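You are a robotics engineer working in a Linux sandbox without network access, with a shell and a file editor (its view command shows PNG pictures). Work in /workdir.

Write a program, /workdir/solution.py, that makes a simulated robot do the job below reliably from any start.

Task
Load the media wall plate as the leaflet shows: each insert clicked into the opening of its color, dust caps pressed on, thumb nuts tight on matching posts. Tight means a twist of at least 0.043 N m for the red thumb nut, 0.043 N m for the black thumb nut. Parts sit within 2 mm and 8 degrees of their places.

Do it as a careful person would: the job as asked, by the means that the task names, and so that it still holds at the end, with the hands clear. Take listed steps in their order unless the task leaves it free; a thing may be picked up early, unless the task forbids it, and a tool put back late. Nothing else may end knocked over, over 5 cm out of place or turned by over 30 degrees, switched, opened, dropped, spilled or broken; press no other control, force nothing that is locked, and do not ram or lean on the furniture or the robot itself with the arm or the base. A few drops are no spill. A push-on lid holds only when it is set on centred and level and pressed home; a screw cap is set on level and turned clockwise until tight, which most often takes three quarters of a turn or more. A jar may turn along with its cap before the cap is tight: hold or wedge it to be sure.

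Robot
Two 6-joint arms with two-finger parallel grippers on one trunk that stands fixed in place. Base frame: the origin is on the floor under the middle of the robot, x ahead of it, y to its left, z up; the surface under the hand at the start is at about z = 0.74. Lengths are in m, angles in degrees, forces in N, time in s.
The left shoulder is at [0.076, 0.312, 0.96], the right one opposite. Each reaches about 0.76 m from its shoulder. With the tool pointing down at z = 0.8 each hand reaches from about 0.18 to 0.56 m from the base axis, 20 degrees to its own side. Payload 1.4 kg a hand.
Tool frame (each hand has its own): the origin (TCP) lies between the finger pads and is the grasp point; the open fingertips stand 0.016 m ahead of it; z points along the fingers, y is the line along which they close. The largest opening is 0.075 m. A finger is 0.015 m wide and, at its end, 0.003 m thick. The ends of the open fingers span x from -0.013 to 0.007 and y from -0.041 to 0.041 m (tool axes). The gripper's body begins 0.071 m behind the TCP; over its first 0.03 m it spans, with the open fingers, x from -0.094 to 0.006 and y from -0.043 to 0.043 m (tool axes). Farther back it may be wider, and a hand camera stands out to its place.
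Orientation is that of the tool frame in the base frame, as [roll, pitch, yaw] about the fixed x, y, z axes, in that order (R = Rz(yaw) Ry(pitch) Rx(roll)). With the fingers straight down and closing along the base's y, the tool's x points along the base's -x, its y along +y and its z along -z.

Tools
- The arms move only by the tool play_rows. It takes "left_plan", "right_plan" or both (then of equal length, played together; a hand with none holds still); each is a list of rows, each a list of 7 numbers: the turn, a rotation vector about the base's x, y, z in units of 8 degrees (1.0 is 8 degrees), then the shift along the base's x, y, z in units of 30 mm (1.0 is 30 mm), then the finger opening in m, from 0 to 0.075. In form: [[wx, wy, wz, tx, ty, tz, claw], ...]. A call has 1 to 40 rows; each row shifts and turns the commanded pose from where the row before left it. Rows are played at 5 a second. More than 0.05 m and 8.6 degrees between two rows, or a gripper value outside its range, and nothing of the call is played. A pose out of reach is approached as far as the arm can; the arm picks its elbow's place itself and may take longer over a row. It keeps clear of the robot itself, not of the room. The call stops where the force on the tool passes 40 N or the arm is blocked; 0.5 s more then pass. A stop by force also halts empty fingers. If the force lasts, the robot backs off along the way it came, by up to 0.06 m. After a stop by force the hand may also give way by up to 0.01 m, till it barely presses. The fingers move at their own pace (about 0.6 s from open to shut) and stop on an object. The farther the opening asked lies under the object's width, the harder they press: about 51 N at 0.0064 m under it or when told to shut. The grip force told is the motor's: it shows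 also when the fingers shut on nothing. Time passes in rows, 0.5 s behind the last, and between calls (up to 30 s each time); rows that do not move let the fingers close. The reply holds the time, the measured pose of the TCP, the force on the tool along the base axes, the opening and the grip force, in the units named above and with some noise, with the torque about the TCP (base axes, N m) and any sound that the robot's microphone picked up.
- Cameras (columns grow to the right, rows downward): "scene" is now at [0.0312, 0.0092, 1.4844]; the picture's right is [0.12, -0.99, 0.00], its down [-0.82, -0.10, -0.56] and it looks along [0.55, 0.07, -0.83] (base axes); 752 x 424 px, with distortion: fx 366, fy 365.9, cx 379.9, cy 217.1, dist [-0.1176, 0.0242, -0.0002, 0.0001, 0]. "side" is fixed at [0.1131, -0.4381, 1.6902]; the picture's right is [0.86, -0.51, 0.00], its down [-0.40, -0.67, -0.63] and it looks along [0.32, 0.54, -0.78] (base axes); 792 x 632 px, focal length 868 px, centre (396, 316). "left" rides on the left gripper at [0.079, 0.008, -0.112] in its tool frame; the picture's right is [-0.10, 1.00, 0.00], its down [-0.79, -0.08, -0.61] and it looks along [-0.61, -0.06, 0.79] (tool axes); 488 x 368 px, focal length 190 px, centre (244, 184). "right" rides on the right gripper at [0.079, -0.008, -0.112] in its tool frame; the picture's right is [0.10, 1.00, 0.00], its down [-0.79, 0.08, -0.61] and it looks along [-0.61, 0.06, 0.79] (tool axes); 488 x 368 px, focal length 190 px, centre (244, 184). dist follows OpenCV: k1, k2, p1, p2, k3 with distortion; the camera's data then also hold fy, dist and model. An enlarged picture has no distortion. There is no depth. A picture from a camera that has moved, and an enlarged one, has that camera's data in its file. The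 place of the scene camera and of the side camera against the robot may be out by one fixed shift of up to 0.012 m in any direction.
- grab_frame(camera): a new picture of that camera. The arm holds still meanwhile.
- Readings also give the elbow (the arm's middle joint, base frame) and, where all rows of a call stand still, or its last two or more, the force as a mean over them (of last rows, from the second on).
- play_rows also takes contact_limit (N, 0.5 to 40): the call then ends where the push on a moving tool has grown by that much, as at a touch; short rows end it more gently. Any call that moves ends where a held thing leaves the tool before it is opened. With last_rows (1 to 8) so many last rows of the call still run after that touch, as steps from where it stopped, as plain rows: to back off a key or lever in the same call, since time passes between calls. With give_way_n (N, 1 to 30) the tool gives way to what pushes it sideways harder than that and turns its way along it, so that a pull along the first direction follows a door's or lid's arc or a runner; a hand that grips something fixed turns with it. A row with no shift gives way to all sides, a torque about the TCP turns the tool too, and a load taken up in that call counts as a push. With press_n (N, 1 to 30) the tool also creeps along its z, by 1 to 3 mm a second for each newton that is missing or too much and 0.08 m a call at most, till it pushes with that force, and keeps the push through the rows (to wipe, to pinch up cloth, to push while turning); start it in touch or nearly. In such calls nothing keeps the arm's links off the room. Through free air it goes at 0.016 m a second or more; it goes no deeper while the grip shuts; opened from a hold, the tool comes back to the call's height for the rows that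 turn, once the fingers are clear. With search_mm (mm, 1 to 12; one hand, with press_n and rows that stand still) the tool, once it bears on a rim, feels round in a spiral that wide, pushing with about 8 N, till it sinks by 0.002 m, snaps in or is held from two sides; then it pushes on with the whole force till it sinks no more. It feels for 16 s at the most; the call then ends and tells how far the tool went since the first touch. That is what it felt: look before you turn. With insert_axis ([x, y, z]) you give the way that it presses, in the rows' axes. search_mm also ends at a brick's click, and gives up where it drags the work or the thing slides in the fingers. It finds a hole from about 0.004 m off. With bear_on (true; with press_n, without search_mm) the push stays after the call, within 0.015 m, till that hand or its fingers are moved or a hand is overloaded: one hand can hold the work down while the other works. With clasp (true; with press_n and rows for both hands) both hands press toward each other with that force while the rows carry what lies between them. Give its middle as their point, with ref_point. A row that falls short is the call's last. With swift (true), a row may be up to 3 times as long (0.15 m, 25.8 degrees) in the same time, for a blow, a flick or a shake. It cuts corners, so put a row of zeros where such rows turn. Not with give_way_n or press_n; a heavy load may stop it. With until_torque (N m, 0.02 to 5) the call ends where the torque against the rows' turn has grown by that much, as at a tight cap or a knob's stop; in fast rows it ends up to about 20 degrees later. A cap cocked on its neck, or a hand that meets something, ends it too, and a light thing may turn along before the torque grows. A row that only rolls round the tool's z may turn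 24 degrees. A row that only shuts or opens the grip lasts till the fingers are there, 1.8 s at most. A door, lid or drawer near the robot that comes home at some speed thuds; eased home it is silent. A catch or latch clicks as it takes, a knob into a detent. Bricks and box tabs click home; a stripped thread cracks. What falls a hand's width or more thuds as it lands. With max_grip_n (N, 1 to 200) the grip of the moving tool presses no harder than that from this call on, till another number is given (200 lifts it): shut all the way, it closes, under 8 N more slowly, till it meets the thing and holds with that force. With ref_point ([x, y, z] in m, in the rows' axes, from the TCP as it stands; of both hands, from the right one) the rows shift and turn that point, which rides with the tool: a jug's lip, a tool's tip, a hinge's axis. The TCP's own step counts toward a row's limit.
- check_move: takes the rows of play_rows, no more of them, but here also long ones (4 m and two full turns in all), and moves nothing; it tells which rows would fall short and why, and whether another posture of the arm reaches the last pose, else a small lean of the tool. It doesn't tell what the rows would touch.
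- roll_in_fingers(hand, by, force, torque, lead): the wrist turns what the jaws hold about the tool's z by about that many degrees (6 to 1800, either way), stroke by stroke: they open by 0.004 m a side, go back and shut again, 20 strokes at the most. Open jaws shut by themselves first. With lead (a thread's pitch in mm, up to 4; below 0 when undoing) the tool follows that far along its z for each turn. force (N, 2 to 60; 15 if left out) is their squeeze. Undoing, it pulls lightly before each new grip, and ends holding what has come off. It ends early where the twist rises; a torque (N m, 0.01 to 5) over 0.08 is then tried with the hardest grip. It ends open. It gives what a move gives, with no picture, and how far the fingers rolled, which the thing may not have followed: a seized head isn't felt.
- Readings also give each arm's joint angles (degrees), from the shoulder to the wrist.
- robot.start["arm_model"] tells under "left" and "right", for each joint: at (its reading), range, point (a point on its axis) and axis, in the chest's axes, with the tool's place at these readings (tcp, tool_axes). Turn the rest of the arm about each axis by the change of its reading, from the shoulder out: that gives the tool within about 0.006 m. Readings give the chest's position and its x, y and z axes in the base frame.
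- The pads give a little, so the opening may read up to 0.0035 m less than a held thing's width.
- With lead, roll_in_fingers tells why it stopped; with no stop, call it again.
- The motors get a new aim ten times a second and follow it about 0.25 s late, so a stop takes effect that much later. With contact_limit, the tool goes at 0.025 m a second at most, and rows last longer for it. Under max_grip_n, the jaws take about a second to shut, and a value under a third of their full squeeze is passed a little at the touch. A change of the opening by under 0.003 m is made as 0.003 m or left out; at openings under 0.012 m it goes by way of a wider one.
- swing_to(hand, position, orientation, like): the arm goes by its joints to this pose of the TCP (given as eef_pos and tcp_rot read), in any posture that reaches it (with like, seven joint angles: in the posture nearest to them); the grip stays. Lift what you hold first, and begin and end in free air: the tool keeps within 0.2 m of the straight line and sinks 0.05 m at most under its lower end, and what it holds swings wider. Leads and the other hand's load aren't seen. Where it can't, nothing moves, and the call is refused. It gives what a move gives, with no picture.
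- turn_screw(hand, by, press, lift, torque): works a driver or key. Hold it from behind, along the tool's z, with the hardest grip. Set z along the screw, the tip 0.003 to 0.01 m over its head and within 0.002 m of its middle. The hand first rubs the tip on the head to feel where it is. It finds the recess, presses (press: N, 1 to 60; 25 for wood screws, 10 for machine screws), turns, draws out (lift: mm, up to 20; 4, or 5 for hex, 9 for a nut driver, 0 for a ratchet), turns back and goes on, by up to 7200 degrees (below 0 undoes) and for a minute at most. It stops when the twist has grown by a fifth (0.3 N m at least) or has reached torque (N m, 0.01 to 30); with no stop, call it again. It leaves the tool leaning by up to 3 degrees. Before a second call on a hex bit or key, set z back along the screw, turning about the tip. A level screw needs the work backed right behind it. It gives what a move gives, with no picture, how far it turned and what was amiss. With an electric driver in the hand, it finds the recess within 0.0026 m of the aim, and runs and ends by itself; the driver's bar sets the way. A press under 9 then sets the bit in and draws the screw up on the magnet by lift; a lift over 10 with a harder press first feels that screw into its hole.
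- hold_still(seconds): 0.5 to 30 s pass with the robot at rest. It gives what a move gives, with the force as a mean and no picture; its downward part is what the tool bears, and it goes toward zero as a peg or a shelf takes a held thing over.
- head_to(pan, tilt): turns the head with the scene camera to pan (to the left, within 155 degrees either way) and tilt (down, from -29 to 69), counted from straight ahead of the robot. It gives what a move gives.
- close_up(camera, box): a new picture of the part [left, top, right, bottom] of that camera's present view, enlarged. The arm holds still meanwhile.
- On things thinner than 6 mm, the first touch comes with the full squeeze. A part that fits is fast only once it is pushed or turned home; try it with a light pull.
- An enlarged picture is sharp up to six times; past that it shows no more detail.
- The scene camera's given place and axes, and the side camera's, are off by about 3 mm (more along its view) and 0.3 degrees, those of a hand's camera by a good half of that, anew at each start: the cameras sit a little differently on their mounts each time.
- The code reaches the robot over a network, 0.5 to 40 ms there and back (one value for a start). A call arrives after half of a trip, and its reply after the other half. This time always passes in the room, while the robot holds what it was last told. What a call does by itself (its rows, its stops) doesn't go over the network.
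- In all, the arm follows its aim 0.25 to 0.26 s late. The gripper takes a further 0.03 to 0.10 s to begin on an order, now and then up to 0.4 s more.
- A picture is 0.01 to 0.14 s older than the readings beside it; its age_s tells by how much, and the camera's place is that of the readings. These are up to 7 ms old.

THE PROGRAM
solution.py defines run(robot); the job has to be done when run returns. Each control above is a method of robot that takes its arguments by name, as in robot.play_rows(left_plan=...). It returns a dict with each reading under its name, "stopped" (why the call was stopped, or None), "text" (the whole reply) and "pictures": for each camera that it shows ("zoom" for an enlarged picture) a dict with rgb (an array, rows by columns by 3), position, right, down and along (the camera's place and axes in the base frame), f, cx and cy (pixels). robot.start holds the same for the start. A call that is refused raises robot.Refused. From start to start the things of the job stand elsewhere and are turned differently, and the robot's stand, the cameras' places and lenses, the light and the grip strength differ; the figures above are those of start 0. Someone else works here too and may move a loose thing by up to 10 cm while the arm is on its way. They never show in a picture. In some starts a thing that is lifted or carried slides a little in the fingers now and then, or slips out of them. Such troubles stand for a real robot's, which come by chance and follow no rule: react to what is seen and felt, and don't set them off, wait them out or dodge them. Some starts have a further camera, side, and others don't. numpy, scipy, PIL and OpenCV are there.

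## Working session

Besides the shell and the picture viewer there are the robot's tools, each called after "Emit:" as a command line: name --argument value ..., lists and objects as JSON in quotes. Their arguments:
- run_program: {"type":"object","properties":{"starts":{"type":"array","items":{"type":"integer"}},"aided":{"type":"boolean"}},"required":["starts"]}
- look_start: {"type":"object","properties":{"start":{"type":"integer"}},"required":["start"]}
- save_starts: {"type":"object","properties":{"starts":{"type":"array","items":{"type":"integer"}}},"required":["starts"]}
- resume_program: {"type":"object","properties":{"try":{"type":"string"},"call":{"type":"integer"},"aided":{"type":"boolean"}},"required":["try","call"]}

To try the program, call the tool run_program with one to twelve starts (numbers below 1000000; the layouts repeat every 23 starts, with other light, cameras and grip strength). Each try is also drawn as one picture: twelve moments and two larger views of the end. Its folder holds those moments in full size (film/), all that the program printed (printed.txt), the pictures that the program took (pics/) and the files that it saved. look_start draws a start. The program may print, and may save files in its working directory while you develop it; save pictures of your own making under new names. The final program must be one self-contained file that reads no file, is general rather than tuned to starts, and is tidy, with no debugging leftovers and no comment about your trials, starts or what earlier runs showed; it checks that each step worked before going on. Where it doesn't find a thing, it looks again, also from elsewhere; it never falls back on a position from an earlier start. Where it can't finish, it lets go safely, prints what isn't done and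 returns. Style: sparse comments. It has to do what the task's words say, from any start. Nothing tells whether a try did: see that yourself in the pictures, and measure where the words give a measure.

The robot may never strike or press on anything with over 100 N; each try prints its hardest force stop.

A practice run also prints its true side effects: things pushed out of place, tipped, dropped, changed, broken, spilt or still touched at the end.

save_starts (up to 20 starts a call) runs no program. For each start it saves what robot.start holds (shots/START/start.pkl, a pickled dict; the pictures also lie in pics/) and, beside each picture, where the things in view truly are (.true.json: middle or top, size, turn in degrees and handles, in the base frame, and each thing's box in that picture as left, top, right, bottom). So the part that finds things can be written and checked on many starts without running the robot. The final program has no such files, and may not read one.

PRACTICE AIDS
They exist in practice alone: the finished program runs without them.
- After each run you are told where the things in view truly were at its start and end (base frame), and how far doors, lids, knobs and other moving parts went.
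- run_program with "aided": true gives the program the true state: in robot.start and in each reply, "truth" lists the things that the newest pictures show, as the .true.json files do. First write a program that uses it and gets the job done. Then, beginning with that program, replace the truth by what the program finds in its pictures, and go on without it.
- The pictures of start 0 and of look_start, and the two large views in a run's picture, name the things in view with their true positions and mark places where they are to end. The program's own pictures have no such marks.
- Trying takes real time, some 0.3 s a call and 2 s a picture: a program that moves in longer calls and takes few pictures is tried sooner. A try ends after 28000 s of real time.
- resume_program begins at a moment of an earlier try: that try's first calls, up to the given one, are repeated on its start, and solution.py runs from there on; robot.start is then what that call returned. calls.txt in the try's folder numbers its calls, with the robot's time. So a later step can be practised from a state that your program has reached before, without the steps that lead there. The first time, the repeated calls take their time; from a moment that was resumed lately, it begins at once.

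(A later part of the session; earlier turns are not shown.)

```bash
cd /workdir && cat src/g_plan.py src/e_arm.py
```

```text
# ---------------------------------------------------------------- planning

NEVER = 1e6
LEANS = {0: 0.0, -1: 0.1, 1: 0.1, -2: 0.4, 2: 0.4}
SPOTS = [(x, y) for x in (0.39, 0.32) for y in (0, -0.1, 0.1, -0.2, 0.2, -0.3, 0.3)]
LONGEST_LEVER = 0.08
Grasp = collections.namedtuple('Grasp', 'cost arm tool width spare exact')


def tool_pose(point, yaw, tilt):
    """The tool heading this way, its fingers tilted forward from straight down."""
    return pose(rot(Z, yaw) @ DOWN @ rot(Y, -tilt), point)


def lever(T):
    """How far the fingertips stand to the side of the wrist."""
    return np.linalg.norm(T[..., :2, :3] @ (PAD + [HAND_OFF, 0, HAND]), axis=-1)


def room(T, cloud, others):
    """For each tool pose, the least distance of the cloud from all things, in units of the margin that it needs."""
    points, margins = cloud
    placed = points @ T[:, :3, :3].transpose(0, 2, 1) + T[:, None, :3, 3]
    least = ((placed[..., 2] - TABLE) / margins).min(1)
    free = least > -1
    least[free] = np.minimum(least[free], (clearance(placed[free], others + [(TRUNK, np.eye(4))], 0.025) / margins).min(1))
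    return least


def strain(arm, T):
    """The cost of the arm's postures in these tool poses and a little above them."""
    q, reach, joint = arm.solve(np.array([T, raised(T, 0.04)]))
    reach, joint = reach.min(0), joint.min(0)
    cost = 1.5 * np.clip(1 - reach / 0.04, 0, 1) ** 2 + 0.5 * np.clip(1 - joint / 16, 0, 1) ** 2 + 0.15 * ((q[0, ..., 4] - 90) / 45) ** 2
    return np.where((reach > 0.008) & (joint > 4), cost, NEVER)


def crowding(free, least):
    return np.where(free > least, 0.6 / np.maximum(free, 0.5) ** 2, NEVER)


def purchase(model, G):
    """For tool poses in the model's frame: where the two fingers meet it, and the area (mm²) that they hold between them."""
    x, z = np.meshgrid(np.arange(-20, 9, 1.8), np.arange(17.7, -4, -1.8))
    depth = np.minimum(np.minimum(16.5 - z, 6.5 - x), 0.7 * (x - np.interp(-z, -FINGER[:, 0], FINGER[:, 1])))
    pad, depth = np.c_[x[depth > -1.3], 0 * x[depth > -1.3], z[depth > -1.3]] / 1000, depth[depth > -1.3]
    points = pad @ G[:, :3, :3].transpose(0, 2, 1) + G[:, None, :3, 3]
    low, high = np.ones(points.shape[:2]), -np.ones(points.shape[:2])
    for solid in model.solids:
        enter, leave = solid.pierced(points, G[:, None, :3, 1], -1, 1)
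        low, high = np.where(leave > enter, np.minimum(low, enter), low), np.where(leave > enter, np.maximum(high, leave), high)
    width = high.max(1) - low.min(1)
    area = (np.exp((high - low - width[:, None]) / 0.001) * (high > low) * (depth > 1)).sum(1) * 1.8 ** 2
    return low.min(1), high.max(1), area


class Planner:
    """Finds the cheapest way to bring a part to its seat, setting it down on the table to grip it anew where needed."""

    def __init__(self, world, arms, part):
        self.world, self.arms, self.part, self.others = world, arms, part, world.others(part)
        grips = part.grips()
        self.widths = [np.abs(axis) @ (part.model.high - part.model.low) for axis, _, _ in grips]
        self.grasps = [np.array([pose(rot(axis, a) @ np.c_[np.roll(axis, 2) * axis.sum(), axis, np.roll(axis, 1)], point) @ pose(None, -pad)
                                 for a in range(0, 360, 10)]) for axis, point, pad in grips]
        spots = sorted(SPOTS, key=lambda s: -clearance(np.array([[*s, TABLE + 0.005]]), self.others, 0.045)[0])
        self.spots = spots[:3] + [s for s in spots[3:] if clearance(np.array([[*s, TABLE + 0.005]]), self.others, 0.05)[0] > 0.045]
        self.stages = np.array([part.resting(R, *spot, TABLE) for spot in self.spots for rest in part.rests for R in part.turns(rest, 30)])
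        self.to_go, self.holding = self.values()

    def costs(self, poses, grasps, width, spare=0.005, slope=0.1, fine=True, least=1.0, care=1.0):
        """The cost of each grasp, by arm, pose of the part, spin that leaves the part the same, and grasp."""
        T = poses[:, None, None] @ self.part.spins[:, None] @ grasps
        cost = np.full((len(self.arms), *T.shape[:3]), NEVER)
        level = (np.abs(T[..., 2, 1]) < slope) & (T[..., 2, 2] < -0.3)
        T = T[level]
        postures = np.array([strain(arm, T) for arm in self.arms])
        reached, free = postures.min(0) < NEVER, np.zeros(len(T))
        free[reached] = room(T[reached], hand_points(round(1000 * width), round(1000 * (width + 2 * spare)), fine), self.others)
        cost[:, level] = care * postures + crowding(free, least) + 0.3 * np.abs(T[:, 2, 1])
        return cost

    def seat_costs(self, grasps, width, least):
        seat = self.world.seat(self.part)
        reach = lever(seat @ grasps)
        pressing = 0 if self.part.is_nut else 2 * np.minimum(reach, LONGEST_LEVER) + 0.6 * (reach > LONGEST_LEVER)
        edge_on = np.interp(apply(seat, grasps[:, :3, :3] @ EYE + grasps[:, :3, 3])[:, 2] - PLATE_TOP, (0.02, 0.08), (0.5, 0))
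        return self.costs(seat[None], grasps, width, 0.004, 0.25, least=least, care=3)[:, 0] + pressing + edge_on

    def values(self):
        """The cost still to come for the part lying in each staging pose, and for the part held in each grasp."""
        ways = list(zip(self.grasps, self.widths))
        seat = np.stack([self.seat_costs(*way, 1.0).min(1) for way in ways], 1)
        take = np.stack([self.costs(self.stages, *way, fine=False).min(2) for way in ways], 2)
        leave = np.min([np.roll(take, k, -1) + cost for k, cost in LEANS.items()], axis=0)
        holding = seat
        for _ in range(4):
            to_go = 1 + (take + holding[:, None]).min((0, 2, 3))
            holding = np.minimum(seat, (leave + to_go[:, None, None]).min(1))
        return to_go, holding

    def doubt(self, tools, shunned):
        """What speaks against these tool poses: a part that the camera can't see, or a likeness to ones that failed."""
        eyes = tools[..., :3, :3] @ EYE + tools[..., :3, 3] + 0.03 * Z
        cost = 0.6 * ~in_sight(eyes.reshape(-1, 3), self.part.middle(), self.others).reshape(eyes.shape[:-1])
        return cost + sum(within(np.linalg.norm(tools[..., :3, :3] - T[:3, :3], axis=(-2, -1)), 0, 0.2, 0.3) for T in shunned)

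    def grasp(self, shunned=()):
        """The best way to take the part squarely where it lies."""
        part, found = self.part, []
        for (spare, extra), (i, grasps) in itertools.product(((0.005, 0), (0.003, 0.4)), enumerate(self.grasps)):
            cost = self.costs(part.pose[None], grasps, self.widths[i], spare, 0.7)[:, 0] + self.holding[:, None, i]
            cost += self.doubt(part.pose @ part.spins[:, None] @ grasps, shunned) + extra
            arm, spin, a = np.unravel_index(cost.argmin(), cost.shape)
            found.append(Grasp(cost.min(), self.arms[arm], part.spins[spin] @ grasps[a], self.widths[i], spare, True))
        best = min(found, key=lambda g: g.cost)
        return best if best.cost < NEVER else None

    def pinch(self, rng, shunned=(), count=30000):
        """Any hold that gets the part out of a tight corner."""
        part, model, spare = self.part, self.part.model, 0.003
        i = rng.integers(len(model.spot), size=count)
        y = model.spot_normal[i] + rng.normal(0, 0.2, (count, 3)) * rng.random((count, 1))
        z = np.cross(y, np.cross(-part.pose[2, :3] + rng.normal(0, 0.5, (count, 3)), y))
        R = np.stack([np.cross(y, z), y, z], -1)
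        G = np.tile(np.eye(4), (count, 1, 1))
        G[:, :3, :3] = R / np.linalg.norm(R, axis=1, keepdims=True)
        G[:, :3, 3] = model.spot[i] + rng.normal(0, 0.001, (count, 3)) - G[:, :3, :3] @ PAD
        T = part.pose @ G
        G = G[(np.min([strain(arm, T) for arm in self.arms], 0) < NEVER) & (np.abs(T[:, 2, 1]) < 0.5) & (T[:, 2, 2] < -0.5)][:6000]
        low, high, area = purchase(model, G)
        G[:, :3, 3] += G[:, :3, 1] * (low + high)[:, None] / 2
        G, widths, area = G[area > 0.5], np.round(1000 * (high - low))[area > 0.5], area[area > 0.5]
        if not len(G):
            return None
        T, free = part.pose @ G, np.zeros(len(G))
        for width in set(widths):
            free[widths == width] = room(T[widths == width], hand_points(width, width + 2000 * spare), self.others)
        cost = np.array([strain(arm, T) for arm in self.arms]) + crowding(free, -2) + 3 * np.maximum(1 - free, 0) + 4 / np.sqrt(area) + self.doubt(T, shunned) + (widths < 8)
        arm, k = np.unravel_index(cost.argmin(), cost.shape)
        self.pinched = area[k], free[k]  #dbg
        return Grasp(cost.min(), self.arms[arm], G[k], widths[k] / 1000, spare, False) if cost.min() < NEVER else None

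    def destination(self, arm, held, width, may_seat):
        """Where to bring the part that sits so in the tool frame: its pose, and whether that is its seat."""
        part, n, grasp = self.part, self.arms.index(arm), inv(held)
        cost = self.seat_costs(grasp[None], width, 0.2)[n, :, 0] + NEVER * (not may_seat)
        best = cost.min() - 0.5, self.world.seat(part) @ part.spins[cost.argmin()], True
        for k, extra in LEANS.items():
            lean = pose(rot(grasp[:3, 1], 10 * k), part.model.middle) @ pose(None, -part.model.middle)
            cost = self.costs(self.stages, (lean @ grasp)[None], width, slope=0.55, fine=False, least=-0.3)[n, ..., 0]
            cost += extra + np.minimum(self.to_go, 20)[:, None]
            stage, spin = np.unravel_index(cost.argmin(), cost.shape)
            if cost.min() < best[0]:
                T = self.stages[stage] @ part.spins[spin] @ lean
                best = cost.min(), part.resting(T[:3, :3], *part.middle(T)[:2], TABLE), False
        if best[0] < NEVER / 2:
            return best[1:]
        R = (arm.tool() @ held)[:3, :3]
        anyhow = np.array([part.resting(rot(Z, yaw) @ R, *spot, TABLE) for spot in self.spots for yaw in range(0, 360, 30)])
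        return anyhow[(strain(arm, anyhow @ grasp) + np.linalg.norm(anyhow[:, :3, :3] - R, axis=(1, 2)) / 10).argmin()], False


# ---------------------------------------------------------------- arms

STIFFNESS = np.array([80, 80, 80, 10, 10, 10.0])
FRICTION = np.array([[0.4, 1.55, 0.9, 1.3, 1.1, 0.9], [-0.4, -2, -1.25, -1.35, -1.1, -0.9]])  # Degrees by which each joint trails its aim, either way.
SHOULDER = np.eye(6)[1]
OPEN = 0.075
STRETCHED = 55  # Under this elbow angle the arm follows quick steps badly.


class Trouble(Exception):
    """A step did not go as planned."""


MISHAPS = (Trouble, ValueError, cv2.error)  # The last two come of a fit that has nothing to hold on to.


def gap_of(A, B):
    """Turn (degrees) and shift (mm) from A to B, in A's axes."""
    D = inv(A) @ B
    return np.r_[np.degrees(rotvec(D[:3, :3])), 1000 * D[:3, 3]]


class Arm:
    """One arm, driven in joint angles so that friction and softness can be allowed for."""

    def __init__(self, robot, hand):
        self.robot, self.hand, self.side, self.clicked = robot, hand, side_of(hand), False
        self.offsets, self.base, self.lag = np.zeros(6), np.zeros(3), FRICTION.copy()
        self.read(robot.hold_still(seconds=0.5))
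        self.aim, self.claw, self.in_step, self.parked = self.q, OPEN, False, False
        self.lens, self.white = robot.grab_frame(camera=hand)['pictures'][hand], (255, 255, 255)
        self.mount = self.rated_mount = inv(self.tool()) @ camera_of(self.lens)
        self.part = self.held = None

    def read(self, reply):
        h, self.reply = self.hand, reply
        R = Rotation.from_euler('xyz', reply[h + '_tcp_rot'], degrees=True).as_matrix()
        q = solve_arm(h, pose(R, reply[h + '_eef_pos']))[0]
        J = self.jacobian(q, self.tool(q)[:3, 3]) * np.repeat([10, 0.6], 3)[:, None]
        self.q = q + np.linalg.solve(J.T @ J + np.eye(6), np.delete(reply[h + '_joint angles'], 2) - q)
        self.gap, self.torque = reply[h + '_finger_gap'], np.array(reply[h + '_torque'])
        self.clicked |= 'snap' in reply['text'] or 'click' in reply['text']
        check_time(reply)  #dbg
        self.force = np.array(reply.get(h + '_mean force', reply[h + '_ft_force']))  #dbg

    def order(self, name, **arguments):
        try:
            self.read(getattr(self.robot, name)(**arguments))
        except self.robot.Refused as refusal:
            self.aim, self.in_step = self.q, False
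            raise Trouble(f'a move was refused: {refusal}')

    def tool(self, q=None):
        return shifted(arm_frames(self.hand, (self.q if q is None else q) + self.offsets)[1], self.base)

    def body(self):
        return [(hand_model(round(1000 * self.gap)), self.tool())]

    def solve(self, T):
        T = np.array(T)
        T[..., :3, 3] -= self.base
        q, reach, _ = solve_arm(self.hand, T)
        q = q - self.offsets
        return q, reach, np.minimum(q - LOW, HIGH - q).min(-1)

    def joints(self, T):
        return np.clip(self.solve(T)[0], LOW + [0, 0, 18, 0, 0, 0], HIGH)

    def jacobian(self, q, point):
        """Shift of a point that rides with the tool, and the tool's turn, for each radian of each joint."""
        T = self.tool(q)
        moved = [self.tool(q + d) @ inv(T) for d in np.eye(6) * 0.01]
        return np.array([np.r_[apply(D, point) - point, rotvec(D[:3, :3])] for D in moved]).T / np.radians(0.01)

    def arc(self, point):
        """The way along which the shoulder alone raises a point, for each metre of height."""
        way = self.jacobian(self.q, point)[:3, 1]
        return way / way[2]

    def rest(self):
        """Wait till the arm has stopped creeping."""
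        for _ in range(5):
            before = self.tool()[:3, 3]
            self.order('hold_still', seconds=0.5)
            if np.linalg.norm(self.tool()[:3, 3] - before) < 0.0005:
                return

    def look(self, point, width):
        self.rest()
        camera = self.tool() @ self.mount
        return View(zoom(self.robot, self.hand, self.lens, camera, point, width), camera, self.white, shaded=True)

    def swing(self, q):
        """Go by the robot's own joint move, after which the motors' aims are known exactly."""
        T = arm_frames(self.hand, q)[1]
        turn = Rotation.from_matrix(T[:3, :3]).as_euler('xyz', degrees=True)
        self.order('swing_to', hand=self.hand, position=T[:3, 3].tolist(), orientation=turn.tolist(), like=np.insert(q, 2, 0).tolist())
        self.aim, self.in_step = q, True
        self.play([q] * 2)

    def play(self, aims, **options):
        """Send the motors through these joint angles."""
        path, pace = [self.aim], 3 if options.get('swift') else 1
        for q in aims:
            A, B, last = arm_frames(self.hand, path[-1])[1], arm_frames(self.hand, q)[1], path[-1]
            n = 1 + int(max(np.linalg.norm(B[:3, 3] - A[:3, 3]) / 0.04, angle(B @ inv(A)) / 7, np.abs(q - last).max() / 9) / pace)
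            path += [last + (q - last) * (i + 1) / n for i in range(n)]
        poses = [arm_frames(self.hand, q)[1] for q in path]
        shifts = np.diff([T[:3, 3].round(4) for T in poses], axis=0)  # The robot rounds each shift, and that must not add up.
        rows = [[*(np.degrees(rotvec(B[:3, :3] @ A[:3, :3].T)) / 8).tolist(), *(shift / 0.03).tolist(), float(self.claw)]
                for A, B, shift in zip(poses, poses[1:], shifts)]
        for i in range(0, len(rows), 40):
            self.order('play_rows', **{self.hand + '_plan': rows[i:i + 40]}, **options)
            if extra(self.reply): say('      >', *extra(self.reply))  #dbg
            if self.reply['stopped']:
                self.aim, self.in_step = self.q, False
                raise Trouble(self.reply['stopped'])
        self.aim = path[-1]

    def follow(self, path, still=1, learn=True):
        """Bring the joints along this path; each motor's aim leads by what its friction takes."""
        before, last, lead, aims = self.q, self.q, np.clip(self.aim - self.q, self.lag[1], self.lag[0]), []
        for q in path:
            moving = np.abs(q - last) > 0.04
            lead = np.where(moving, np.where(q > last, self.lag[0], self.lag[1]), lead)
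            last = np.where(moving, q, last)
            aims.append(q + lead)
        slow = int(np.clip((STRETCHED + 5 - self.q[2]) / 4, 0, 7))
        self.play([*np.linspace(self.aim, aims[0], slow + 2)[1:], *aims[1:], *aims[-1:] * (still + still * slow // 2)])
        for way in range(2 * (learn and self.q[2] > STRETCHED)):
            moved = (lead == self.lag[way]) & (np.abs(self.q - before) > 0.6)
            lag = self.lag[way] + 0.2 * moved * np.clip(self.aim - self.q - self.lag[way], -0.5, 0.5)
            self.lag[way] = np.clip(lag / FRICTION[way], 0.7, [1.3, 1.25, 1.15, 1.1, 1.1, 1.1]) * FRICTION[way]

    def line(self, T, step=0.012, **options):
        A = self.tool()
        n = 1 + int(max(np.linalg.norm(T[:3, 3] - A[:3, 3]) / step, angle(T @ inv(A)) / 5))
        self.follow(self.joints([blend(A, T, (i + 1) / n) for i in range(n)]), **options)

    def settle(self, T, point, within=0.0005, up=0.0015, turn=1.5, rounds=4):
        """Bring a point that rides with the tool to its place, taking up small errors in the wrist.

        An error in height is counted along the arc on which the shoulder would lower the point."""
        local, push = apply(inv(T), point), np.zeros(6)
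        weigh = np.diag(1 / np.r_[within, within, up, np.full(3, np.radians(turn))])
        weigh[:2, 2] = -self.arc(point)[:2] / within
        for _ in range(rounds):
            now = self.tool()
            error = weigh @ np.r_[point - apply(now, local), rotvec(T[:3, :3] @ now[:3, :3].T)]
            if np.abs(error).max() < 1:
                return
            J = weigh @ self.jacobian(self.q, apply(now, local)) * np.radians(1)
            choices = []
            for free in itertools.product((0, 1), repeat=6):
                step = np.linalg.solve((J * free).T @ (J * free) + 0.03 * np.eye(6), (J * free).T @ error)
                scatter = (J * free * [0.15, 0.25, 0.25, 0.15, 0.15, 0.15]) ** 2
                choices.append((((error - J @ step) ** 2).sum() + 0.5 * scatter.sum() + 0.03 * step @ step, step))
            step, before = min(choices, key=lambda c: c[0])[1], self.q
            self.follow([self.q + step + np.where(push * step > 0, push, 0)], learn=False)
            stuck = (np.abs(step) > 0.04) & (np.abs(self.q - before) < np.minimum(0.08, 0.4 * np.abs(step)))
            push = stuck * (np.where(push * step > 0, push, 0) + 0.15 * np.sign(step))

    def load(self, q, point, force):
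        """How far the motors' aims must lead for the tool to bear on a point with this force."""
        return np.degrees(force @ self.jacobian(q, point)[:3] / STIFFNESS)

    def skid(self, point):
        """The level way in which a point slips when the wrist gives under it."""
        wrist = self.jacobian(self.q, point)[:3, 3:]
        return unit(wrist @ wrist[2] * [1, 1, 0])

    def brace(self, point):
        """Set the aims within the joints' friction so that a light touch from below moves none of them."""
        spare = (self.lag[0] - self.lag[1]) / 5
        aim = self.q + self.lag.mean(0) + np.clip(self.load(self.q, point, -2 * Z), -spare, spare)
        self.play([np.where(SHOULDER, self.aim, aim)])

    def rock(self, rise, point):
        """Raise or lower a point by the shoulder alone, so that the other joints stay where they were set. A light touch ends it."""
        goal = self.q[1] + np.degrees(rise / self.jacobian(self.q, point)[2, 1])
        way, lag, most = (1, self.lag[0, 1], 0.8) if rise < 0 else (-1, self.lag[1, 1], 2)
        aim = self.aim + SHOULDER * way * max(way * (self.q[1] + lag - self.aim[1]) - 0.5, 0)
        while way * (goal - self.q[1]) > 0.08 and way * (aim[1] - self.q[1] - lag) < most:
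            last, aim = aim, aim + SHOULDER * way * np.clip(0.8 * way * (goal - self.q[1]), 0.15, 0.6)
            self.play([(last + aim) / 2, aim])

    def stir(self, point, growth, drop, push):
        """Bear lightly on a point and push it round in a widening spiral, till it drops by so much or strays; then push it down."""
        q, local = self.q, apply(inv(self.tool()), point)
        rest = q + np.where(SHOULDER, self.lag[0], self.lag.mean(0))
        for first in range(0, int(13 / growth), 7):
            forces = [(1 + growth * i / 6) * rot(Z, 60 * i) @ X - 2.5 * Z for i in range(first, first + 7)]
            self.play([rest + self.load(q, point, force) for force in forces])
            moved = apply(self.tool(), local) - point
            say('     stir %.1f' % np.linalg.norm(forces[-1][:2]), np.round(1000 * np.r_[moved @ self.skid(point), moved @ np.cross(Z, self.skid(point)), moved[2]], 1))  #dbg
            if moved[2] < -drop or np.linalg.norm(moved[:2]) > 0.005:
                break
        self.play([rest + self.load(q, point, -force * Z) for force in (3, push, push, 3)])
        self.play([self.q + self.lag.mean(0)])

    def grip(self, opening, force=None):
        self.claw = float(np.clip(opening, 0, OPEN))
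        self.play([self.aim], **({'max_grip_n': force} if force else {}))

    def find_fingers(self):
        """Correct the camera's place on the gripper by where it sees the open fingers."""
        tool, wire = self.tool(), finger_outline(1000 * OPEN)
        view = self.look(tool[:3, 3], 0.135)
        fits = [locate(view, wire, tool @ pose(None, self.mount[:3, 2] * d), 16, spread_of(0.2, 2)) for d in (-0.003, 0, 0.003)]
        score, T = max(fits, key=lambda f: f[0])
        say('fingers', self.hand, round(score, 2), gap_of(tool, T))  #dbg
        if score > 0.3:
            self.mount = self.rated_mount = shifted(self.mount, -apply(inv(tool), T[:3, 3]))

    def calibrate(self, sightings):
        """Fit the joints' offsets to pairs of joint readings and true poses of the hand's camera."""
        def mount(x):
            return self.rated_mount @ twist(np.r_[np.radians(x[9:12]), x[12:] / 1000])

        def misfit(x):
            gaps = [gap_of(shifted(arm_frames(self.hand, q + x[:6])[1], x[6:9] / 1000) @ mount(x), C) for q, C in sightings]
            return np.r_[np.ravel(np.array(gaps) * [4, 4, 4, 1, 1, 1]), x / np.repeat([2, 2, 5, 0.15, 0.3], 3)]

        x = least_squares(misfit, np.zeros(15), loss='soft_l1', f_scale=2).x
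        self.offsets, self.base, self.mount = x[:6], x[6:9] / 1000, mount(x)
        self.residual = np.abs(misfit(x)[:-15].reshape(-1, 6)).max(0) / [4, 4, 4, 1, 1, 1]  #dbg
```

```bash
cd /workdir && cat src/f_world.py src/a_kin.py
```

```text
# ---------------------------------------------------------------- what lies where

LEVELS = (TABLE, TABLE + 0.009, BOARD_TOP, RACK_TOP, PLATE_TOP)
AKIN = ({'red', 'orange'}, {'orange', 'brass'}, {'white', 'grey'}, {'grey', 'black', 'hole'})
UPRIGHT, UPSIDE_DOWN, ON_X, ON_Y = np.eye(3), rot(X, 180), rot(Y, -90), rot(X, 90)


def best_view(views, point):
    return max(views, key=lambda v: min(*v.project(point), *(v.size - v.project(point))))


def label_colour(view, holder, place, along=(-0.006, 0, 0.006)):
    return view.colour(apply(holder, [(place[0, 3] + x, np.sign(place[1, 3]) * 0.0386, 0) for x in along]))


class Part:
    """A loose part. It goes on its base, or else in the plate; place is its seat there."""

    def __init__(self, kind, paint, model, base=None, place=None):
        self.kind, self.paint, self.model, self.base, self.place = kind, paint, model, base, place
        self.name = kind if kind == 'dust cap' else f'{paint} {kind}'
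        self.is_nut, self.is_cap = kind == 'thumb nut', kind == 'dust cap'
        self.is_insert = not (self.is_nut or self.is_cap)
        self.has_rods = any(s.paint == 'brass' for s in model.solids)
        self.rests = [ON_X] + [ON_Y] * (not self.is_nut) + [UPRIGHT, UPSIDE_DOWN] * (not self.has_rods)
        # Its heights over the seat where it meets the rim, and under which it has surely entered.
        self.rim = 0.012 if self.is_nut else 0.008 if self.is_cap else 0.009
        self.entered = 0.009 if self.is_nut else 0.0072 if kind == 'data jack' else 0.006
        self.spins = np.array([pose(rot(Z, a)) for a in range(0, 360, 15 if self.is_nut else 180)])
        self.flip = pose(UPSIDE_DOWN, 2 * model.middle)
        self.pose, self.seated, self.last_seen, self.not_at = None, False, None, []
        self.odds, self.presses, self.trouble = 0.0, 0, None

    def is_due(self):
        return self.base is None or self.base.seated

    def grips(self):
        """The ways to hold the part: the line of closing, the point between the pads, and that point in the tool frame."""
        waist = self.model.middle if self.is_cap else Z * (0.012 if self.paint == 'grey' else 0.009 if self.is_insert else 0.008)
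        sides = [(axis, waist, PAD + 0.0015 * Z * self.is_cap) for axis in ((X,) if self.is_nut else (X, Y))]
        return sides + [(axis, self.model.middle, PAD - [0.0005, 0, 0.0015]) for axis in (Z, -Z) if self.is_insert]

    def middle(self, T=None):
        return apply(self.pose if T is None else T, self.model.middle)

    def resting(self, R, x, y, level):
        """The pose in which the part's middle is over x, y and its lowest point on the level."""
        x, y = np.array([x, y]) - (R @ self.model.middle)[:2]
        return pose(R, (x, y, level - (self.model.points @ R[2]).min()))

    def weigh_ends(self, view, T, others):
        """Add what this view tells to the odds that the part's open end is where T has it."""
        for sign, H in ((1, T), (-1, T @ self.flip)):
            if self.is_cap:
                self.odds += sign * view.evidence(self.model, fit([view], self.model, H, spread_of(1.5, 1), others, 4), others)
            elif self.is_nut and H[:3, 2] @ unit(self.middle(H) - view.eye) > 0.3:
                self.odds += 2 * sign * (view.matches(NUT_MOUTH, fit([view], NUT_MOUTH, H, spread_of(0.5, 0.7), others, 6), others) - 0.4).sum()

    def likelier(self, T):
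        """T, turned end for end if the odds are against it."""
        T, self.odds = T if self.odds >= 0 else T @ self.flip, abs(self.odds)
        return T

    def turns(self, rest, step=15):
        span = 360 if abs(rest[2, 2]) < 0.5 else step if self.is_nut else 180
        return [rot(Z, yaw) @ rest for yaw in range(0, span, step)]


def leaflet_parts():
    """The parts in the order of the leaflet's steps, within a step the far row first."""
    kinds = (('data jack', 'blue', jack_model('blue')), ('data jack', 'orange', jack_model('orange')),
             ('coax coupler', 'white', coax_model()), ('video coupler', 'grey', coupler_model()),
             ('speaker post', 'red', post_model('red')), ('speaker post', 'black', post_model('black')))
    inserts = {c: Part(kind, c, model) for kind, c, model in kinds}
    top = pose(None, (0, 0, 0.014))
    caps = [Part('dust cap', 'white', cap_model(), inserts[c], top) for c in ('blue', 'orange')]
    return [*inserts.values(), *caps, *(Part('thumb nut', c, nut_model(c), inserts[c], top) for c in ('red', 'black'))]


class World:
    def __init__(self):
        self.holder_model, self.board_model, self.leaflet_model = holder_model(), board_model(), leaflet_model()
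        self.holder, self.boards, self.leaflet, self.parts = None, [], None, leaflet_parts()

    def fixtures(self):
        placed = [(self.holder_model, self.holder), (self.leaflet_model, self.leaflet), *((self.board_model, T) for T in self.boards)]
        return [(model, T) for model, T in placed if T is not None]

    def loose(self, but=None):
        return [(p.model, p.pose) for p in self.parts if p is not but and p.pose is not None]

    def others(self, but=None):
        return self.fixtures() + self.loose(but)

    def seat(self, part):
        return (self.holder if part.base is None else self.seat(part.base)) @ part.place

    def started(self, part, T):
        """Whether the part in this pose stands in its seat, if not yet home."""
        off = inv(self.seat(part)) @ T
        return bool(np.linalg.norm(off[:2, 3]) < 0.0035 and abs(off[2, 3]) < part.entered + 0.0005 and between(off[:3, 2], Z) < 10)

    def move_holder(self, T):
        self.holder = T
        for part in self.parts:
            part.pose = self.seat(part) if part.seated else part.pose

    def scan(self, view, model, z, xs, count):
        """The best places in the overview for a large thing whose long side faces the robot."""
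        slider, found, fits = Slider(view.coarse(2), 2, 0.085 * view.scale((0.5, 0, z))), [], []
        for x, y, yaw in itertools.product(xs, np.arange(-0.42, 0.5, 0.15), range(-130, -49, 5)):
            T = pose(rot(Z, yaw), (x, y, z))
            layer, uv, weight = view.edge_terms(model, T)
            total, shift = slider.best(layer, uv, weight)
            found.append((total / len(model.at), pose(T[:3, :3], view.on_level(view.project(T[:3, 3]) + shift, z))))
        for _, T in sorted(found, key=lambda f: -f[0]):
            if len(fits) < count + 2 and all(np.linalg.norm(T[:3, 3] - H[:3, 3]) > 0.02 for _, H in fits):
                for width in (6, 4):
                    T = fit([view], model, T, spread_of((0.1, 0.1, 4), np.array([8, 8, 0.5])), (), width)
                fits.append((view.agreement(model, T), T))
        chosen = []
        for score, T in sorted(fits, key=lambda f: -f[0]):
            if score > 0.33 and all(np.linalg.norm(T[:3, 3] - H[:3, 3]) > 0.1 for H in chosen):
                chosen.append(T)
        return chosen[:count]

    def read_labels(self, view, holder):
        """Give each insert the opening whose label has its colour."""
        inserts, places = [p for p in self.parts if p.is_insert], [pose(None, np.r_[xy, 0] / 1000) for xy in OPENINGS]
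        seen = [label_colour(view, holder, T) / (1 + label_colour(view, holder, T, (-0.019, -0.015, 0.015, 0.019))) for T in places]
        misfit = [[np.sum((colour - LABELS[part.paint]) ** 2) for colour in seen] for part in inserts]
        for part, i in zip(inserts, linear_sum_assignment(misfit)[1]):
            part.place = places[i]

    def white(self, view, holder):
        """What a white top face looks like in this view, judged by the plate and the grey label."""
        plate = view.colour(apply(holder, [(x, y, 0) for x in (-0.068, -0.023, 0.023, 0.068) for y in (-0.02, 0, 0.02)]))
        label = label_colour(view, holder, next(p.place for p in self.parts if p.paint == 'grey'))
        return np.float32(np.maximum(plate / [0.84, 0.81, 0.72], label / [0.73, 0.76, 0.78]))

    def settled(self, part, T):
        """The pose set down on the top face that is just under it, and level where it nearly is."""
        if any(np.linalg.norm(part.middle(T) - part.middle(S)) < 0.008 and between(T[:3, 2], Z) < 20 for S in self.sockets(part)):
            return T
        R, low = T[:3, :3], apply(T, part.model.points)[:, 2].min()
        if part.is_nut:
            R = R @ rot(Z, np.degrees(np.arctan2(R[2, 1], R[2, 0]))) if abs(R[2, 2]) < 0.99 else R
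        up = R[:, np.abs(R[2]).argmax()] * np.sign(R[2, np.abs(R[2]).argmax()])
        if between(up, Z) < 6:
            R = rot(np.cross(up, Z), between(up, Z)) @ R
        for level in (TABLE, BOARD_TOP):
            if abs(low - level) < 0.004:
                return part.resting(R, *part.middle(T)[:2], level)
        return pose(R, T[:3, 3])

    def is_top(self, points):
        """Which of these points lie on a free top face."""
        below, above = (clearance(points + [0, 0, dz], self.fixtures()) for dz in (-0.002, 0.002))
        return ((below < 0.001) | (points[..., 2] < TABLE + 0.001)) & (above > 0)

    def taken(self, view, part, T=None):
        """The pixels that other things account for. A part that stands at T hides the leaflet, and its base if it is on that."""
        own = set(part.model.spot_paint)
        akin = own.union(*(paints for paints in AKIN if paints & own))
        base = part.base if T is not None and np.linalg.norm(part.middle(T) - part.middle(self.seat(part))) < 0.012 else None
        marks = [apply(S, o) for model, S in self.fixtures() for o in model.outlines if not base]
        marks += [apply(p.pose, s.points) for p in self.parts if p not in (part, base) and p.pose is not None for s in p.model.solids if s.paint in akin]
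        mask = view.covered(marks + [apply(S, model.points) for model, S in self.fixtures() if model is self.leaflet_model and T is None])
        if part.paint in ('black', 'grey'):
            plate, *rest = (apply(self.holder, s.points) for s in self.holder_model.solids)
            mask |= view.covered(rest) & ~view.covered([plate])
        return mask | view.traced([o for o in self.others(part) if not (base and o[0] is base.model)])

    def sockets(self, part):
        """The places made for the part: the racks' pockets and its own seat."""
        pockets = [T @ pose(None, (x, 0.033, 0.024)) for T in self.boards for x in (-0.05, 0, 0.05)] if part.is_insert else []
        return pockets + [raised(self.seat(part), height) for height in (0, 0.006) if part.is_due()]

    def blobs(self, view, part, count):
        """Where corners and colour hint at the part: points above the table, each with a rank."""
        mm = view.scale(view.on_level(view.size / 2, TABLE)) / 1000
        free = ~self.taken(view, part)
        like = cv2.GaussianBlur(view.painted(part.paint) * free, (0, 0), 4 * mm)
        rank = view.corners(free, 4.5 * mm) * np.sqrt(np.minimum(like, 0.35))
        rank[view.covered([apply(self.holder, self.holder_model.points)])] *= 0.5
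        v, u = np.nonzero((rank == cv2.dilate(rank, np.ones((int(22 * mm) | 1,) * 2, np.uint8))) & (rank > 0.01))
        points = view.on_level(np.c_[u, v], TABLE + 0.018)
        homes = np.array([T[:3, 3] for T in self.boards + [self.holder]] + [part.last_seen] * (part.last_seen is not None))
        away = np.linalg.norm(points[:, None] - homes, axis=2).min(1)
        rank = rank[v, u] * within(away, 0, 0.14, 0.15) * view.inside(np.c_[u, v], 6 * mm)
        return [(rank[i], points[i]) for i in np.argsort(-rank)[:count]]

    def guesses(self, view, part, point):
        """Ways in which the part may rest about this point's line of sight: kind of rest, turn, place and level."""
        ring = np.array([[np.cos(a), np.sin(a), 0] for a in np.arange(16) * np.pi / 8])
        for level in LEVELS:
            x, y, _ = view.on_level(view.project(point), level + 0.01)
            if self.is_top(np.array([x, y, level]) + np.vstack([0.004 * ring, 0.014 * ring])).any():
                leans = [np.eye(3)]
                ledge = self.is_top(np.array([x, y, BOARD_TOP]) + 0.02 * ring)
                if level == TABLE and 0 < ledge.sum() < 12:
                    leans.append(rot(np.cross(ring[ledge].sum(0), Z), 20 if part.is_insert else 35))
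                for (i, lean), (j, rest) in itertools.product(enumerate(leans), enumerate(part.rests)):
                    for R in part.turns(rest):
                        yield (i, j, level), lean @ R, (x, y), level

    def can_rest(self, part, T, level, leaning, slack):
        gap = clearance(apply(T, part.model.at[::3]), self.others(part)).min()
        under = np.array([*part.middle(T)[:2], level]) + slack * np.array([X, Y, -X, -Y])
        return gap > -slack and (gap < slack if leaning else self.is_top(under).any())

    def recognise(self, view, part, point, blind=(), reach=0.014, slack=0.003):
        """The poses that best explain the picture about this point, each with its evidence, the best first."""
        model, others = part.model, self.others(part) + list(blind)
        small, fine = view.crop(point, 0.11, 1700), view.crop(point, 0.11, 4500)
        top = small.on_level(small.grid(2), TABLE + 0.021)
        seen = in_sight(top.reshape(-1, 3), view.eye, [o for o in self.fixtures() + list(blind)]).reshape(top.shape[:2])
        keys, taken = [(paint, lit) for paint in sorted(set(model.spot_paint)) for lit in (False, True)], self.taken(small, part)
        votes = np.array([cv2.blur(np.float32(small.vote(key, taken)), (2, 2))[::2, ::2] for key in keys])
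        layers = np.concatenate([(small.coarse(2) - 0.15) * ~taken[::2, ::2], votes])
        sliders, kinds = [Slider(layers * mask, 2, reach * small.scale(point)) for mask in (seen, 1)], {}
        for kind, R, place, level in self.guesses(view, part, point):
            T = part.resting(R, *place, level)
            uv, paint, lit, area = small.surface(model, T)
            faces = 8 + 2 * np.searchsorted([k[0] for k in keys[::2]], paint) + lit, uv, area
            total, shift = sliders[level > BOARD_TOP].best(*map(np.concatenate, zip(small.edge_terms(model, T, most=90), faces)))
            middle = small.on_level(small.project(part.middle(T)) + shift, part.middle(T)[2])
            kinds.setdefault(kind, []).append((total, shifted(T, middle - part.middle(T)), kind))
        starts = []
        for found in kinds.values():
            found.sort(key=lambda f: -f[0])
            starts += itertools.islice((f for f in found[:8] if self.can_rest(part, f[1], f[2][2], f[2][0], slack + 0.002)), 2)
        starts = [(T, *kind[::2]) for _, T, kind in sorted(starts, key=lambda f: -f[0])[:8]]
        known = self.sockets(part) + [part.pose] * (part.pose is not None)
        starts += [(T, False, None) for T in known if np.linalg.norm(fine.project(part.middle(T)) - fine.project(point)) < 0.02 * fine.scale(point)]
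        results, taken = [], self.taken(fine, part)
        for T, leaning, level in starts:
            spread = spread_of((8, 8, 10) if leaning else (1.5, 1.5, 10), np.array([4, 4, 300 * slack])) if level else spread_of(3, 400 * slack)
            T = fit([fine], model, fit([small], model, T, spread, others, 4), spread, others, 4, T)
            if level is None or self.can_rest(part, T, level, leaning, slack):
                mask = taken if level else self.taken(fine, part, T)
                results.append((fine.evidence(model, T, others, mask) - 8 * leaning - 15 * (level not in (None, TABLE, BOARD_TOP)), T))
        return sorted(results, key=lambda r: -r[0])

    def in_socket(self, views, part, blind=()):
        others, found = self.others(part) + list(blind), [(0, None)]
        for T in self.sockets(part):
            if all(np.linalg.norm(part.middle(T) - point) > 0.012 for point in part.not_at):
                view = best_view(views, part.middle(T)).crop(part.middle(T), 0.07, 4500)
                T = fit([view], part.model, T, spread_of(2, 1.2), others, 4)
                found.append((view.evidence(part.model, T, others, self.taken(view, part, T)), T))
        return max(found, key=lambda f: f[0])

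    def search(self, views, part, blind=()):
        """The evidence and pose of the best candidate for the part in these views."""
        found, tried = [self.in_socket(views, part, blind)], []
        for _, point in sorted((blob for view in views for blob in self.blobs(view, part, 8)), key=lambda b: -b[0]):
            if len(tried) < 8 and max(f[0] for f in found) < 80 and all(np.linalg.norm(point - p) > 0.012 for p in tried + part.not_at):
                tried.append(point)
                found += self.recognise(best_view(views, point), part, point, blind)[:1]
        return max(found, key=lambda f: f[0])

    def credible(self, view, part, evidence, T, blind):
        """Whether a close view shows the part beyond doubt."""
        return evidence > 25 and view.crop(part.middle(T), 0.11, 4500).agreement(part.model, T, self.others(part) + blind, 1.3) > 0.38

    def find_parts(self, views, parts):
        """Place these parts afresh; those that stand out best come first and account for their pixels."""
        for part in parts:
            part.pose = None
        for part in parts:
            evidence, T = self.in_socket(views, part)
            part.pose = T if evidence > 35 else None
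        for part in sorted(parts, key=lambda p: (p.paint == 'grey', not p.is_insert, not p.has_rods)):
            if part.pose is None:
                evidence, T = self.search(views, part)
                part.pose = self.settled(part, T) if evidence > 18 else None
import collections
import contextlib
import functools
import itertools

import cv2
import numpy as np
from scipy.optimize import least_squares, linear_sum_assignment
from scipy.spatial.transform import Rotation

HANDS = ('left', 'right')
X, Y, Z = np.eye(3)


def unit(v):
    v = np.asarray(v, float)
    return v / max(np.linalg.norm(v), 1e-12)


def rot(axis, degrees):
    return cv2.Rodrigues(unit(axis) * np.radians(degrees))[0]


def rotvec(R):
    return Rotation.from_matrix(R).as_rotvec()


def angle(R):
    return np.degrees(np.arccos(np.clip((np.trace(R[:3, :3]) - 1) / 2, -1, 1)))


def between(a, b):
    return np.degrees(np.arccos(np.clip(unit(a) @ unit(b), -1, 1)))


def pose(R=None, p=(0, 0, 0)):
    T = np.eye(4)
    if R is not None:
        T[:3, :3] = R
    T[:3, 3] = p
    return T


def inv(T):
    return pose(T[:3, :3].T, -T[:3, :3].T @ T[:3, 3])


def apply(T, points):
    return np.asarray(points, float) @ T[:3, :3].T + T[:3, 3]


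def shifted(T, d):
    return pose(T[:3, :3], T[:3, 3] + d)


def raised(T, height):
    return T + (pose(None, height * Z) - np.eye(4))


def twist(v):
    return pose(cv2.Rodrigues(np.array(v[:3], float))[0], v[3:6])


def blend(A, B, s):
    turn = cv2.Rodrigues(s * rotvec(B[:3, :3] @ A[:3, :3].T))[0]
    return pose(turn @ A[:3, :3], (1 - s) * A[:3, 3] + s * B[:3, 3])


DOWN = np.diag([-1.0, 1.0, -1.0])
UPPER, FORE, FORE_BEND = 0.264, np.hypot(0.245, 0.06), np.arctan2(0.06, 0.245)
WRIST, HAND, HAND_OFF = 0.074, 0.1663, 0.044
LOW = np.array([-148, -88, 2, -88, 2, -118.0])
HIGH = np.array([173, 118, 175, 88, 178, 118.0])


def side_of(hand):
    return 1.0 if hand == 'left' else -1.0


def solve_arm(hand, T):
    """Joint angles for a stack of tool poses, and the room left in reach (m) and joint range (degrees)."""
    T = np.asarray(T, float)
    s = side_of(hand)
    R = T[..., :3, :3]
    w = T[..., :3, 3] - R @ np.array([HAND_OFF, 0, HAND]) - np.array([0.06, 0.3 * s, 0.96])
    az = np.arctan2(w[..., 1], w[..., 0])
    c, n = np.cos(az)[..., None], np.sin(az)[..., None]
    M = np.stack([c * R[..., 0, :] + n * R[..., 1, :], c * R[..., 1, :] - n * R[..., 0, :], R[..., 2, :]], -2) @ DOWN
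    pitch = np.arctan2(M[..., 0, 2], M[..., 2, 2])
    sway = -np.arcsin(np.clip(M[..., 1, 2], -1, 1))
    roll = np.arctan2(M[..., 1, 0], M[..., 1, 1])
    r = np.hypot(w[..., 0], w[..., 1]) - 0.02 + WRIST * np.sin(pitch)
    h = w[..., 2] + WRIST * np.cos(pitch)
    d = np.maximum(np.hypot(r, h), 1e-6)
    bend = np.arccos(np.clip((d * d - UPPER ** 2 - FORE ** 2) / (2 * UPPER * FORE), -1, 1))
    q1 = np.arctan2(r, h) - np.arctan2(FORE * np.sin(bend), UPPER + FORE * np.cos(bend))
    q2 = bend + FORE_BEND
    q = np.degrees(np.stack([-s * az, q1, q2, pitch + np.pi - q1 - q2, np.pi / 2 + s * sway, s * roll], -1))
    return q, UPPER + FORE - d, np.minimum(q - LOW, HIGH - q).min(-1)


def arm_frames(hand, q):
    """Shoulder, elbow, wrist and hand-root points and the tool pose for six joint angles."""
    s = side_of(hand)
    A = rot(Z, -s * q[0])
    shoulder = np.array([0.06, 0.3 * s, 0.96]) + A @ [0.02, 0, 0]
    elbow = shoulder + A @ rot(Y, q[1]) @ [0, 0, UPPER]
    wrist = elbow + A @ rot(Y, q[1] + q[2] - 90) @ [0.245, 0, 0.06]
    B = A @ rot(Y, q[1] + q[2] + q[3] - 180)
    root = wrist - B @ [0, 0, WRIST]
    R = B @ rot(X, s * (q[4] - 90)) @ rot(Z, s * q[5]) @ DOWN
    return np.array([shoulder, elbow, wrist, root]), pose(R, root + R @ [HAND_OFF, 0, HAND])
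```

```bash
cd /workdir && ls runs | tail -30 && grep -n "black thumb nut" runs/033_start76/out.txt | head && n=$(grep -n "black thumb nut" runs/033_start76/out.txt | head -1 | cut -d: -f1) && sed -n "$n,+110p" runs/033_start76/out.txt | grep -v "stir\|holder \|sight " | cut -c1-220
```

```text
030_start5
030_start6
030_start7
031_start0
031_start1
031_start2
032_start46
032_start47
032_start48
032_start49
032_start50
032_start51
032_start52
032_start53
032_start54
032_start55
032_start56
032_start57
033_start58
033_start59
033_start60
033_start61
033_start62
033_start63
033_start64
033_start65
033_start69
033_start71
033_start74
033_start76
11:     black thumb nut ('[ 504. -140.  760.] tilt 0', 'err [-1.9  0.   0.2] tilt 0/0')
460:#208black thumb nut 1640
605:black thumb nut 2232
637:black thumb nut 2345
     black thumb nut ('[ 504. -140.  760.] tilt 0', 'err [-1.9  0.   0.2] tilt 0/0')
fingers left 0.77 [-0.1 -0.1  0.1  1.4  0.   0.3]
cal left 0.69 [ 0.2 -1.4  0.6  4.   6.1  1.1]
cal left 0.73 [-0.1  0.3  0.5 -0.6  0.2  1.2]
cal left 0.72 [ 0.  -0.3  0.1 -0.9  0.1  0.8]
cal left 0.63 [ 0.2 -0.3 -0.  -0.4  1.4  1.4]
cal left 0.65 [ 0.1 -0.   0.1 -1.5 -0.2 -0.7]
   offsets [ 0.4 -0.4  0.4  0.3  1.4 -0.6] [-2.  -0.6 -0.2] residual [0.2 0.3 0.2 1.9 1.  1. ] white [239.9 225.9 217.4]
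fingers right 0.7 [-0.1  0.8 -0.2  0.2  0.6  1.5]
cal right 0.68 [  2.7   2.   -0.2 -13.5   8.4  21.9]
cal right 0.73 [ 0.4 -0.1 -0.7  1.2 -1.  -0. ]
cal right 0.76 [ 0.  -0.1 -0.3 -0.8 -0.1  3.3]
cal right 0.69 [ 0.1  0.3 -0.7  3.4 -1.7  3.7]
cal right 0.77 [ 0.  -0.1 -0.2  3.8  1.  -4.1]
   offsets [-0.5 -1.   1.6  2.9 -0.8 -1.1] [13.   3.6 -9.5] residual [0.1 0.6 0.2 2.9 3.3 1.3] white [298.2 297.5 291.7]
blue data jack 88
   register 2 0.72 [ 0.2 -0.8 -0.  -0.8 -1.7  0.3]
#1#2   inspect [115, 114, 29, 27, 20] 115 True [-2.7  0.6  0.5 -0.1  0.1  1.4] err [1.1 0.8 1.1] tilt 2/0
   grasp left 1/28/1 w 16.6 spare 5 cost 0.22 exact 
#5   gripped [ 0.3 -0.   0.4  1.4 -0.   0.3] gap 16.0 of 16.6 [-0.   0.5  3.1]
#6   to -8/30/0 [572.3 169.  786.5] True
#7   attempt 0.7 128
#9   align [-0.8 -1.4  0. ] over 3.3 [0.1 0.2 0.1] [-1.   0.2  0.4] true [ 1.6 -0.  11.5] tilt 1
#11   align [-0.4 -0.6  0. ] over 2.6 [-0.1  0.6 -0.2] [-0.1 -0.1  0.5] true [ 0.6 -0.2 11.5] tilt 1
#12   align [-0.2  0.1  0. ] over 1.8 [-0.1  0.9 -0.7] [-0.3  0.1  0.5] true [ 0.6 -0.2 10.5] tilt 1
#14   over seat [-0.4  0.8 -0.7 -0.1 -0.3  7.8] [-2.1  0.8  3.5] true [-0.5  0.7  7.5] tilt 1
#16   over seat [-0.6  0.8 -0.8 -0.1 -0.4  6. ] [0.4 0.1 1. ] true [-0.5  0.7  6.5] tilt 1
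   can press: lever 48 lowest 2.7
   push 10 False [-0.8  0.8 -0.8 -0.2 -1.2  5.1] [-0.2 -0.3  2.8]
   push 14 False [-0.8  0.8 -0.8 -0.4 -1.3  5.2] [-0.6  0.5  3.9]
   push 17 False [-0.8  0.6 -1.   1.4 -1.2  4.2] [-2.   2.4  4.3]
   push 20 False [-0.8  0.9 -0.6 -2.2 -0.8  3.3] [-1.8 -1.2  6.1]
   push 23 False [-0.9  0.7 -1.   1.3 -1.6  2.9] [-0.9  1.   6.4]
      > heard: snap
   push 26 True [-0.9  0.7 -0.7 -0.9 -0.7 -0.9] [-2.5  0.7  5. ]
orange data jack 181
   register 2 0.78 [ 0.4 -0.5  0.4 -1.1 -0.4  2.5]
#17#18   inspect [103, 103, 21, 16, 16] 103 True [-1.9 -0.3 -0.2  0.1  0.6  0.9] err [1.6 1.  0.8] tilt 2/0
   grasp left 0/18/0 w 16.6 spare 5 cost 0.15 exact 
#21   gripped [ 0.1 -0.3 -0.8  0.2  0.2 -0.5] gap 16.0 of 16.6 [0.1 0.7 2.8]
#22   to -8/19/-1 [530.7 174.9 786.5] True
#23   attempt 0.7 211
#25   align [1.1 0.1 0. ] over 5.7 [ 0.6  0.  -0.1] [-0.4  0.   0.6] true [ 0.2  2.4 14.5] tilt 2
#27   align [-0.7  0.   0. ] over 3.1 [-0.  -0.1  0.4] [-0.5  0.2  0.5] true [-0.5  0.3 11.5] tilt 1
#28   align [-1.   0.5  0. ] over 2.8 [-0.1  0.   0.1] [ 1.5 -0.7 -0.7] true [-0.4 -0.7 11.5] tilt 1
#29   align [-0.5  0.2  0. ] over 3.5 [ 0.1 -0.1  0.2] [ 2.5 -0.5 -0.5] true [-0.5  0.3 12.5] tilt 1
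#31   over seat [ 0.2 -0.1  0.3 -0.2  0.2  7.5] [-0.8  0.2  3. ] true [-0.5  0.3  7.5] tilt 1
#33   over seat [-0.3 -0.1  0.3 -0.2 -0.4  6. ] [-0.8  0.  -0. ] true [-0.5  0.3  6.5] tilt 1
   can press: lever 16 lowest 4.4
   push 10 False [-0.5 -0.1  0.4 -0.8 -1.1  5.1] [-1.8 -0.3  2.1]
   push 14 False [-0.4 -0.   0.4 -1.  -0.9  5.2] [-0.5 -0.4  3.1]
   push 17 False [-0.5 -0.2  0.2  1.2 -1.3  4.2] [-0.6  0.1  5. ]
   push 20 False [-0.5  0.1  0.5 -2.5 -0.6  3.7] [-2.7 -0.2  4.5]
   push 23 False [-0.6 -0.1  0.2  0.7 -1.4  3.4] [0.7 0.6 3.4]
      > heard: snap
   push 26 True [-0.5 -0.   0.3 -0.4 -0.7 -0.5] [-1.9 -0.2  3.3]
white coax coupler 273
   register 1 0.79 [-0.3  0.1 -0.2 -2.2 -4.4  0.3]
#34#35   inspect [168, 167, 167, 88, 66] 168 True [-0.6 -0.3  0.5 -1.2 -0.2 -0.8] err [-1.2  1.8  0.6] tilt 89/90
   grasp left -155/-30/0 w 16.6 spare 5 cost 1.41 exact 
#38   gripped [-0.7 -1.   0.2 -0.3 -0.1  0.3] gap 15.8 of 16.6 [-0.3 -0.2  1.6]
#39   to -9/61/1 [565.8 123.4 782.9] True
#40   attempt 0.7 317
#42   align [-1.4 -0.9  0. ] over 5.3 [ 1.1 -0.5 -0. ] [-0.4  0.1  0.8] true [ 1.7  2.5 22.1] tilt 1
#44   align [-0.8  0.2  0. ] over 5.3 [ 0.8 -0.7  0.4] [-0.   0.1  0.6] true [-0.3  2.2 22.1] tilt 1
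```

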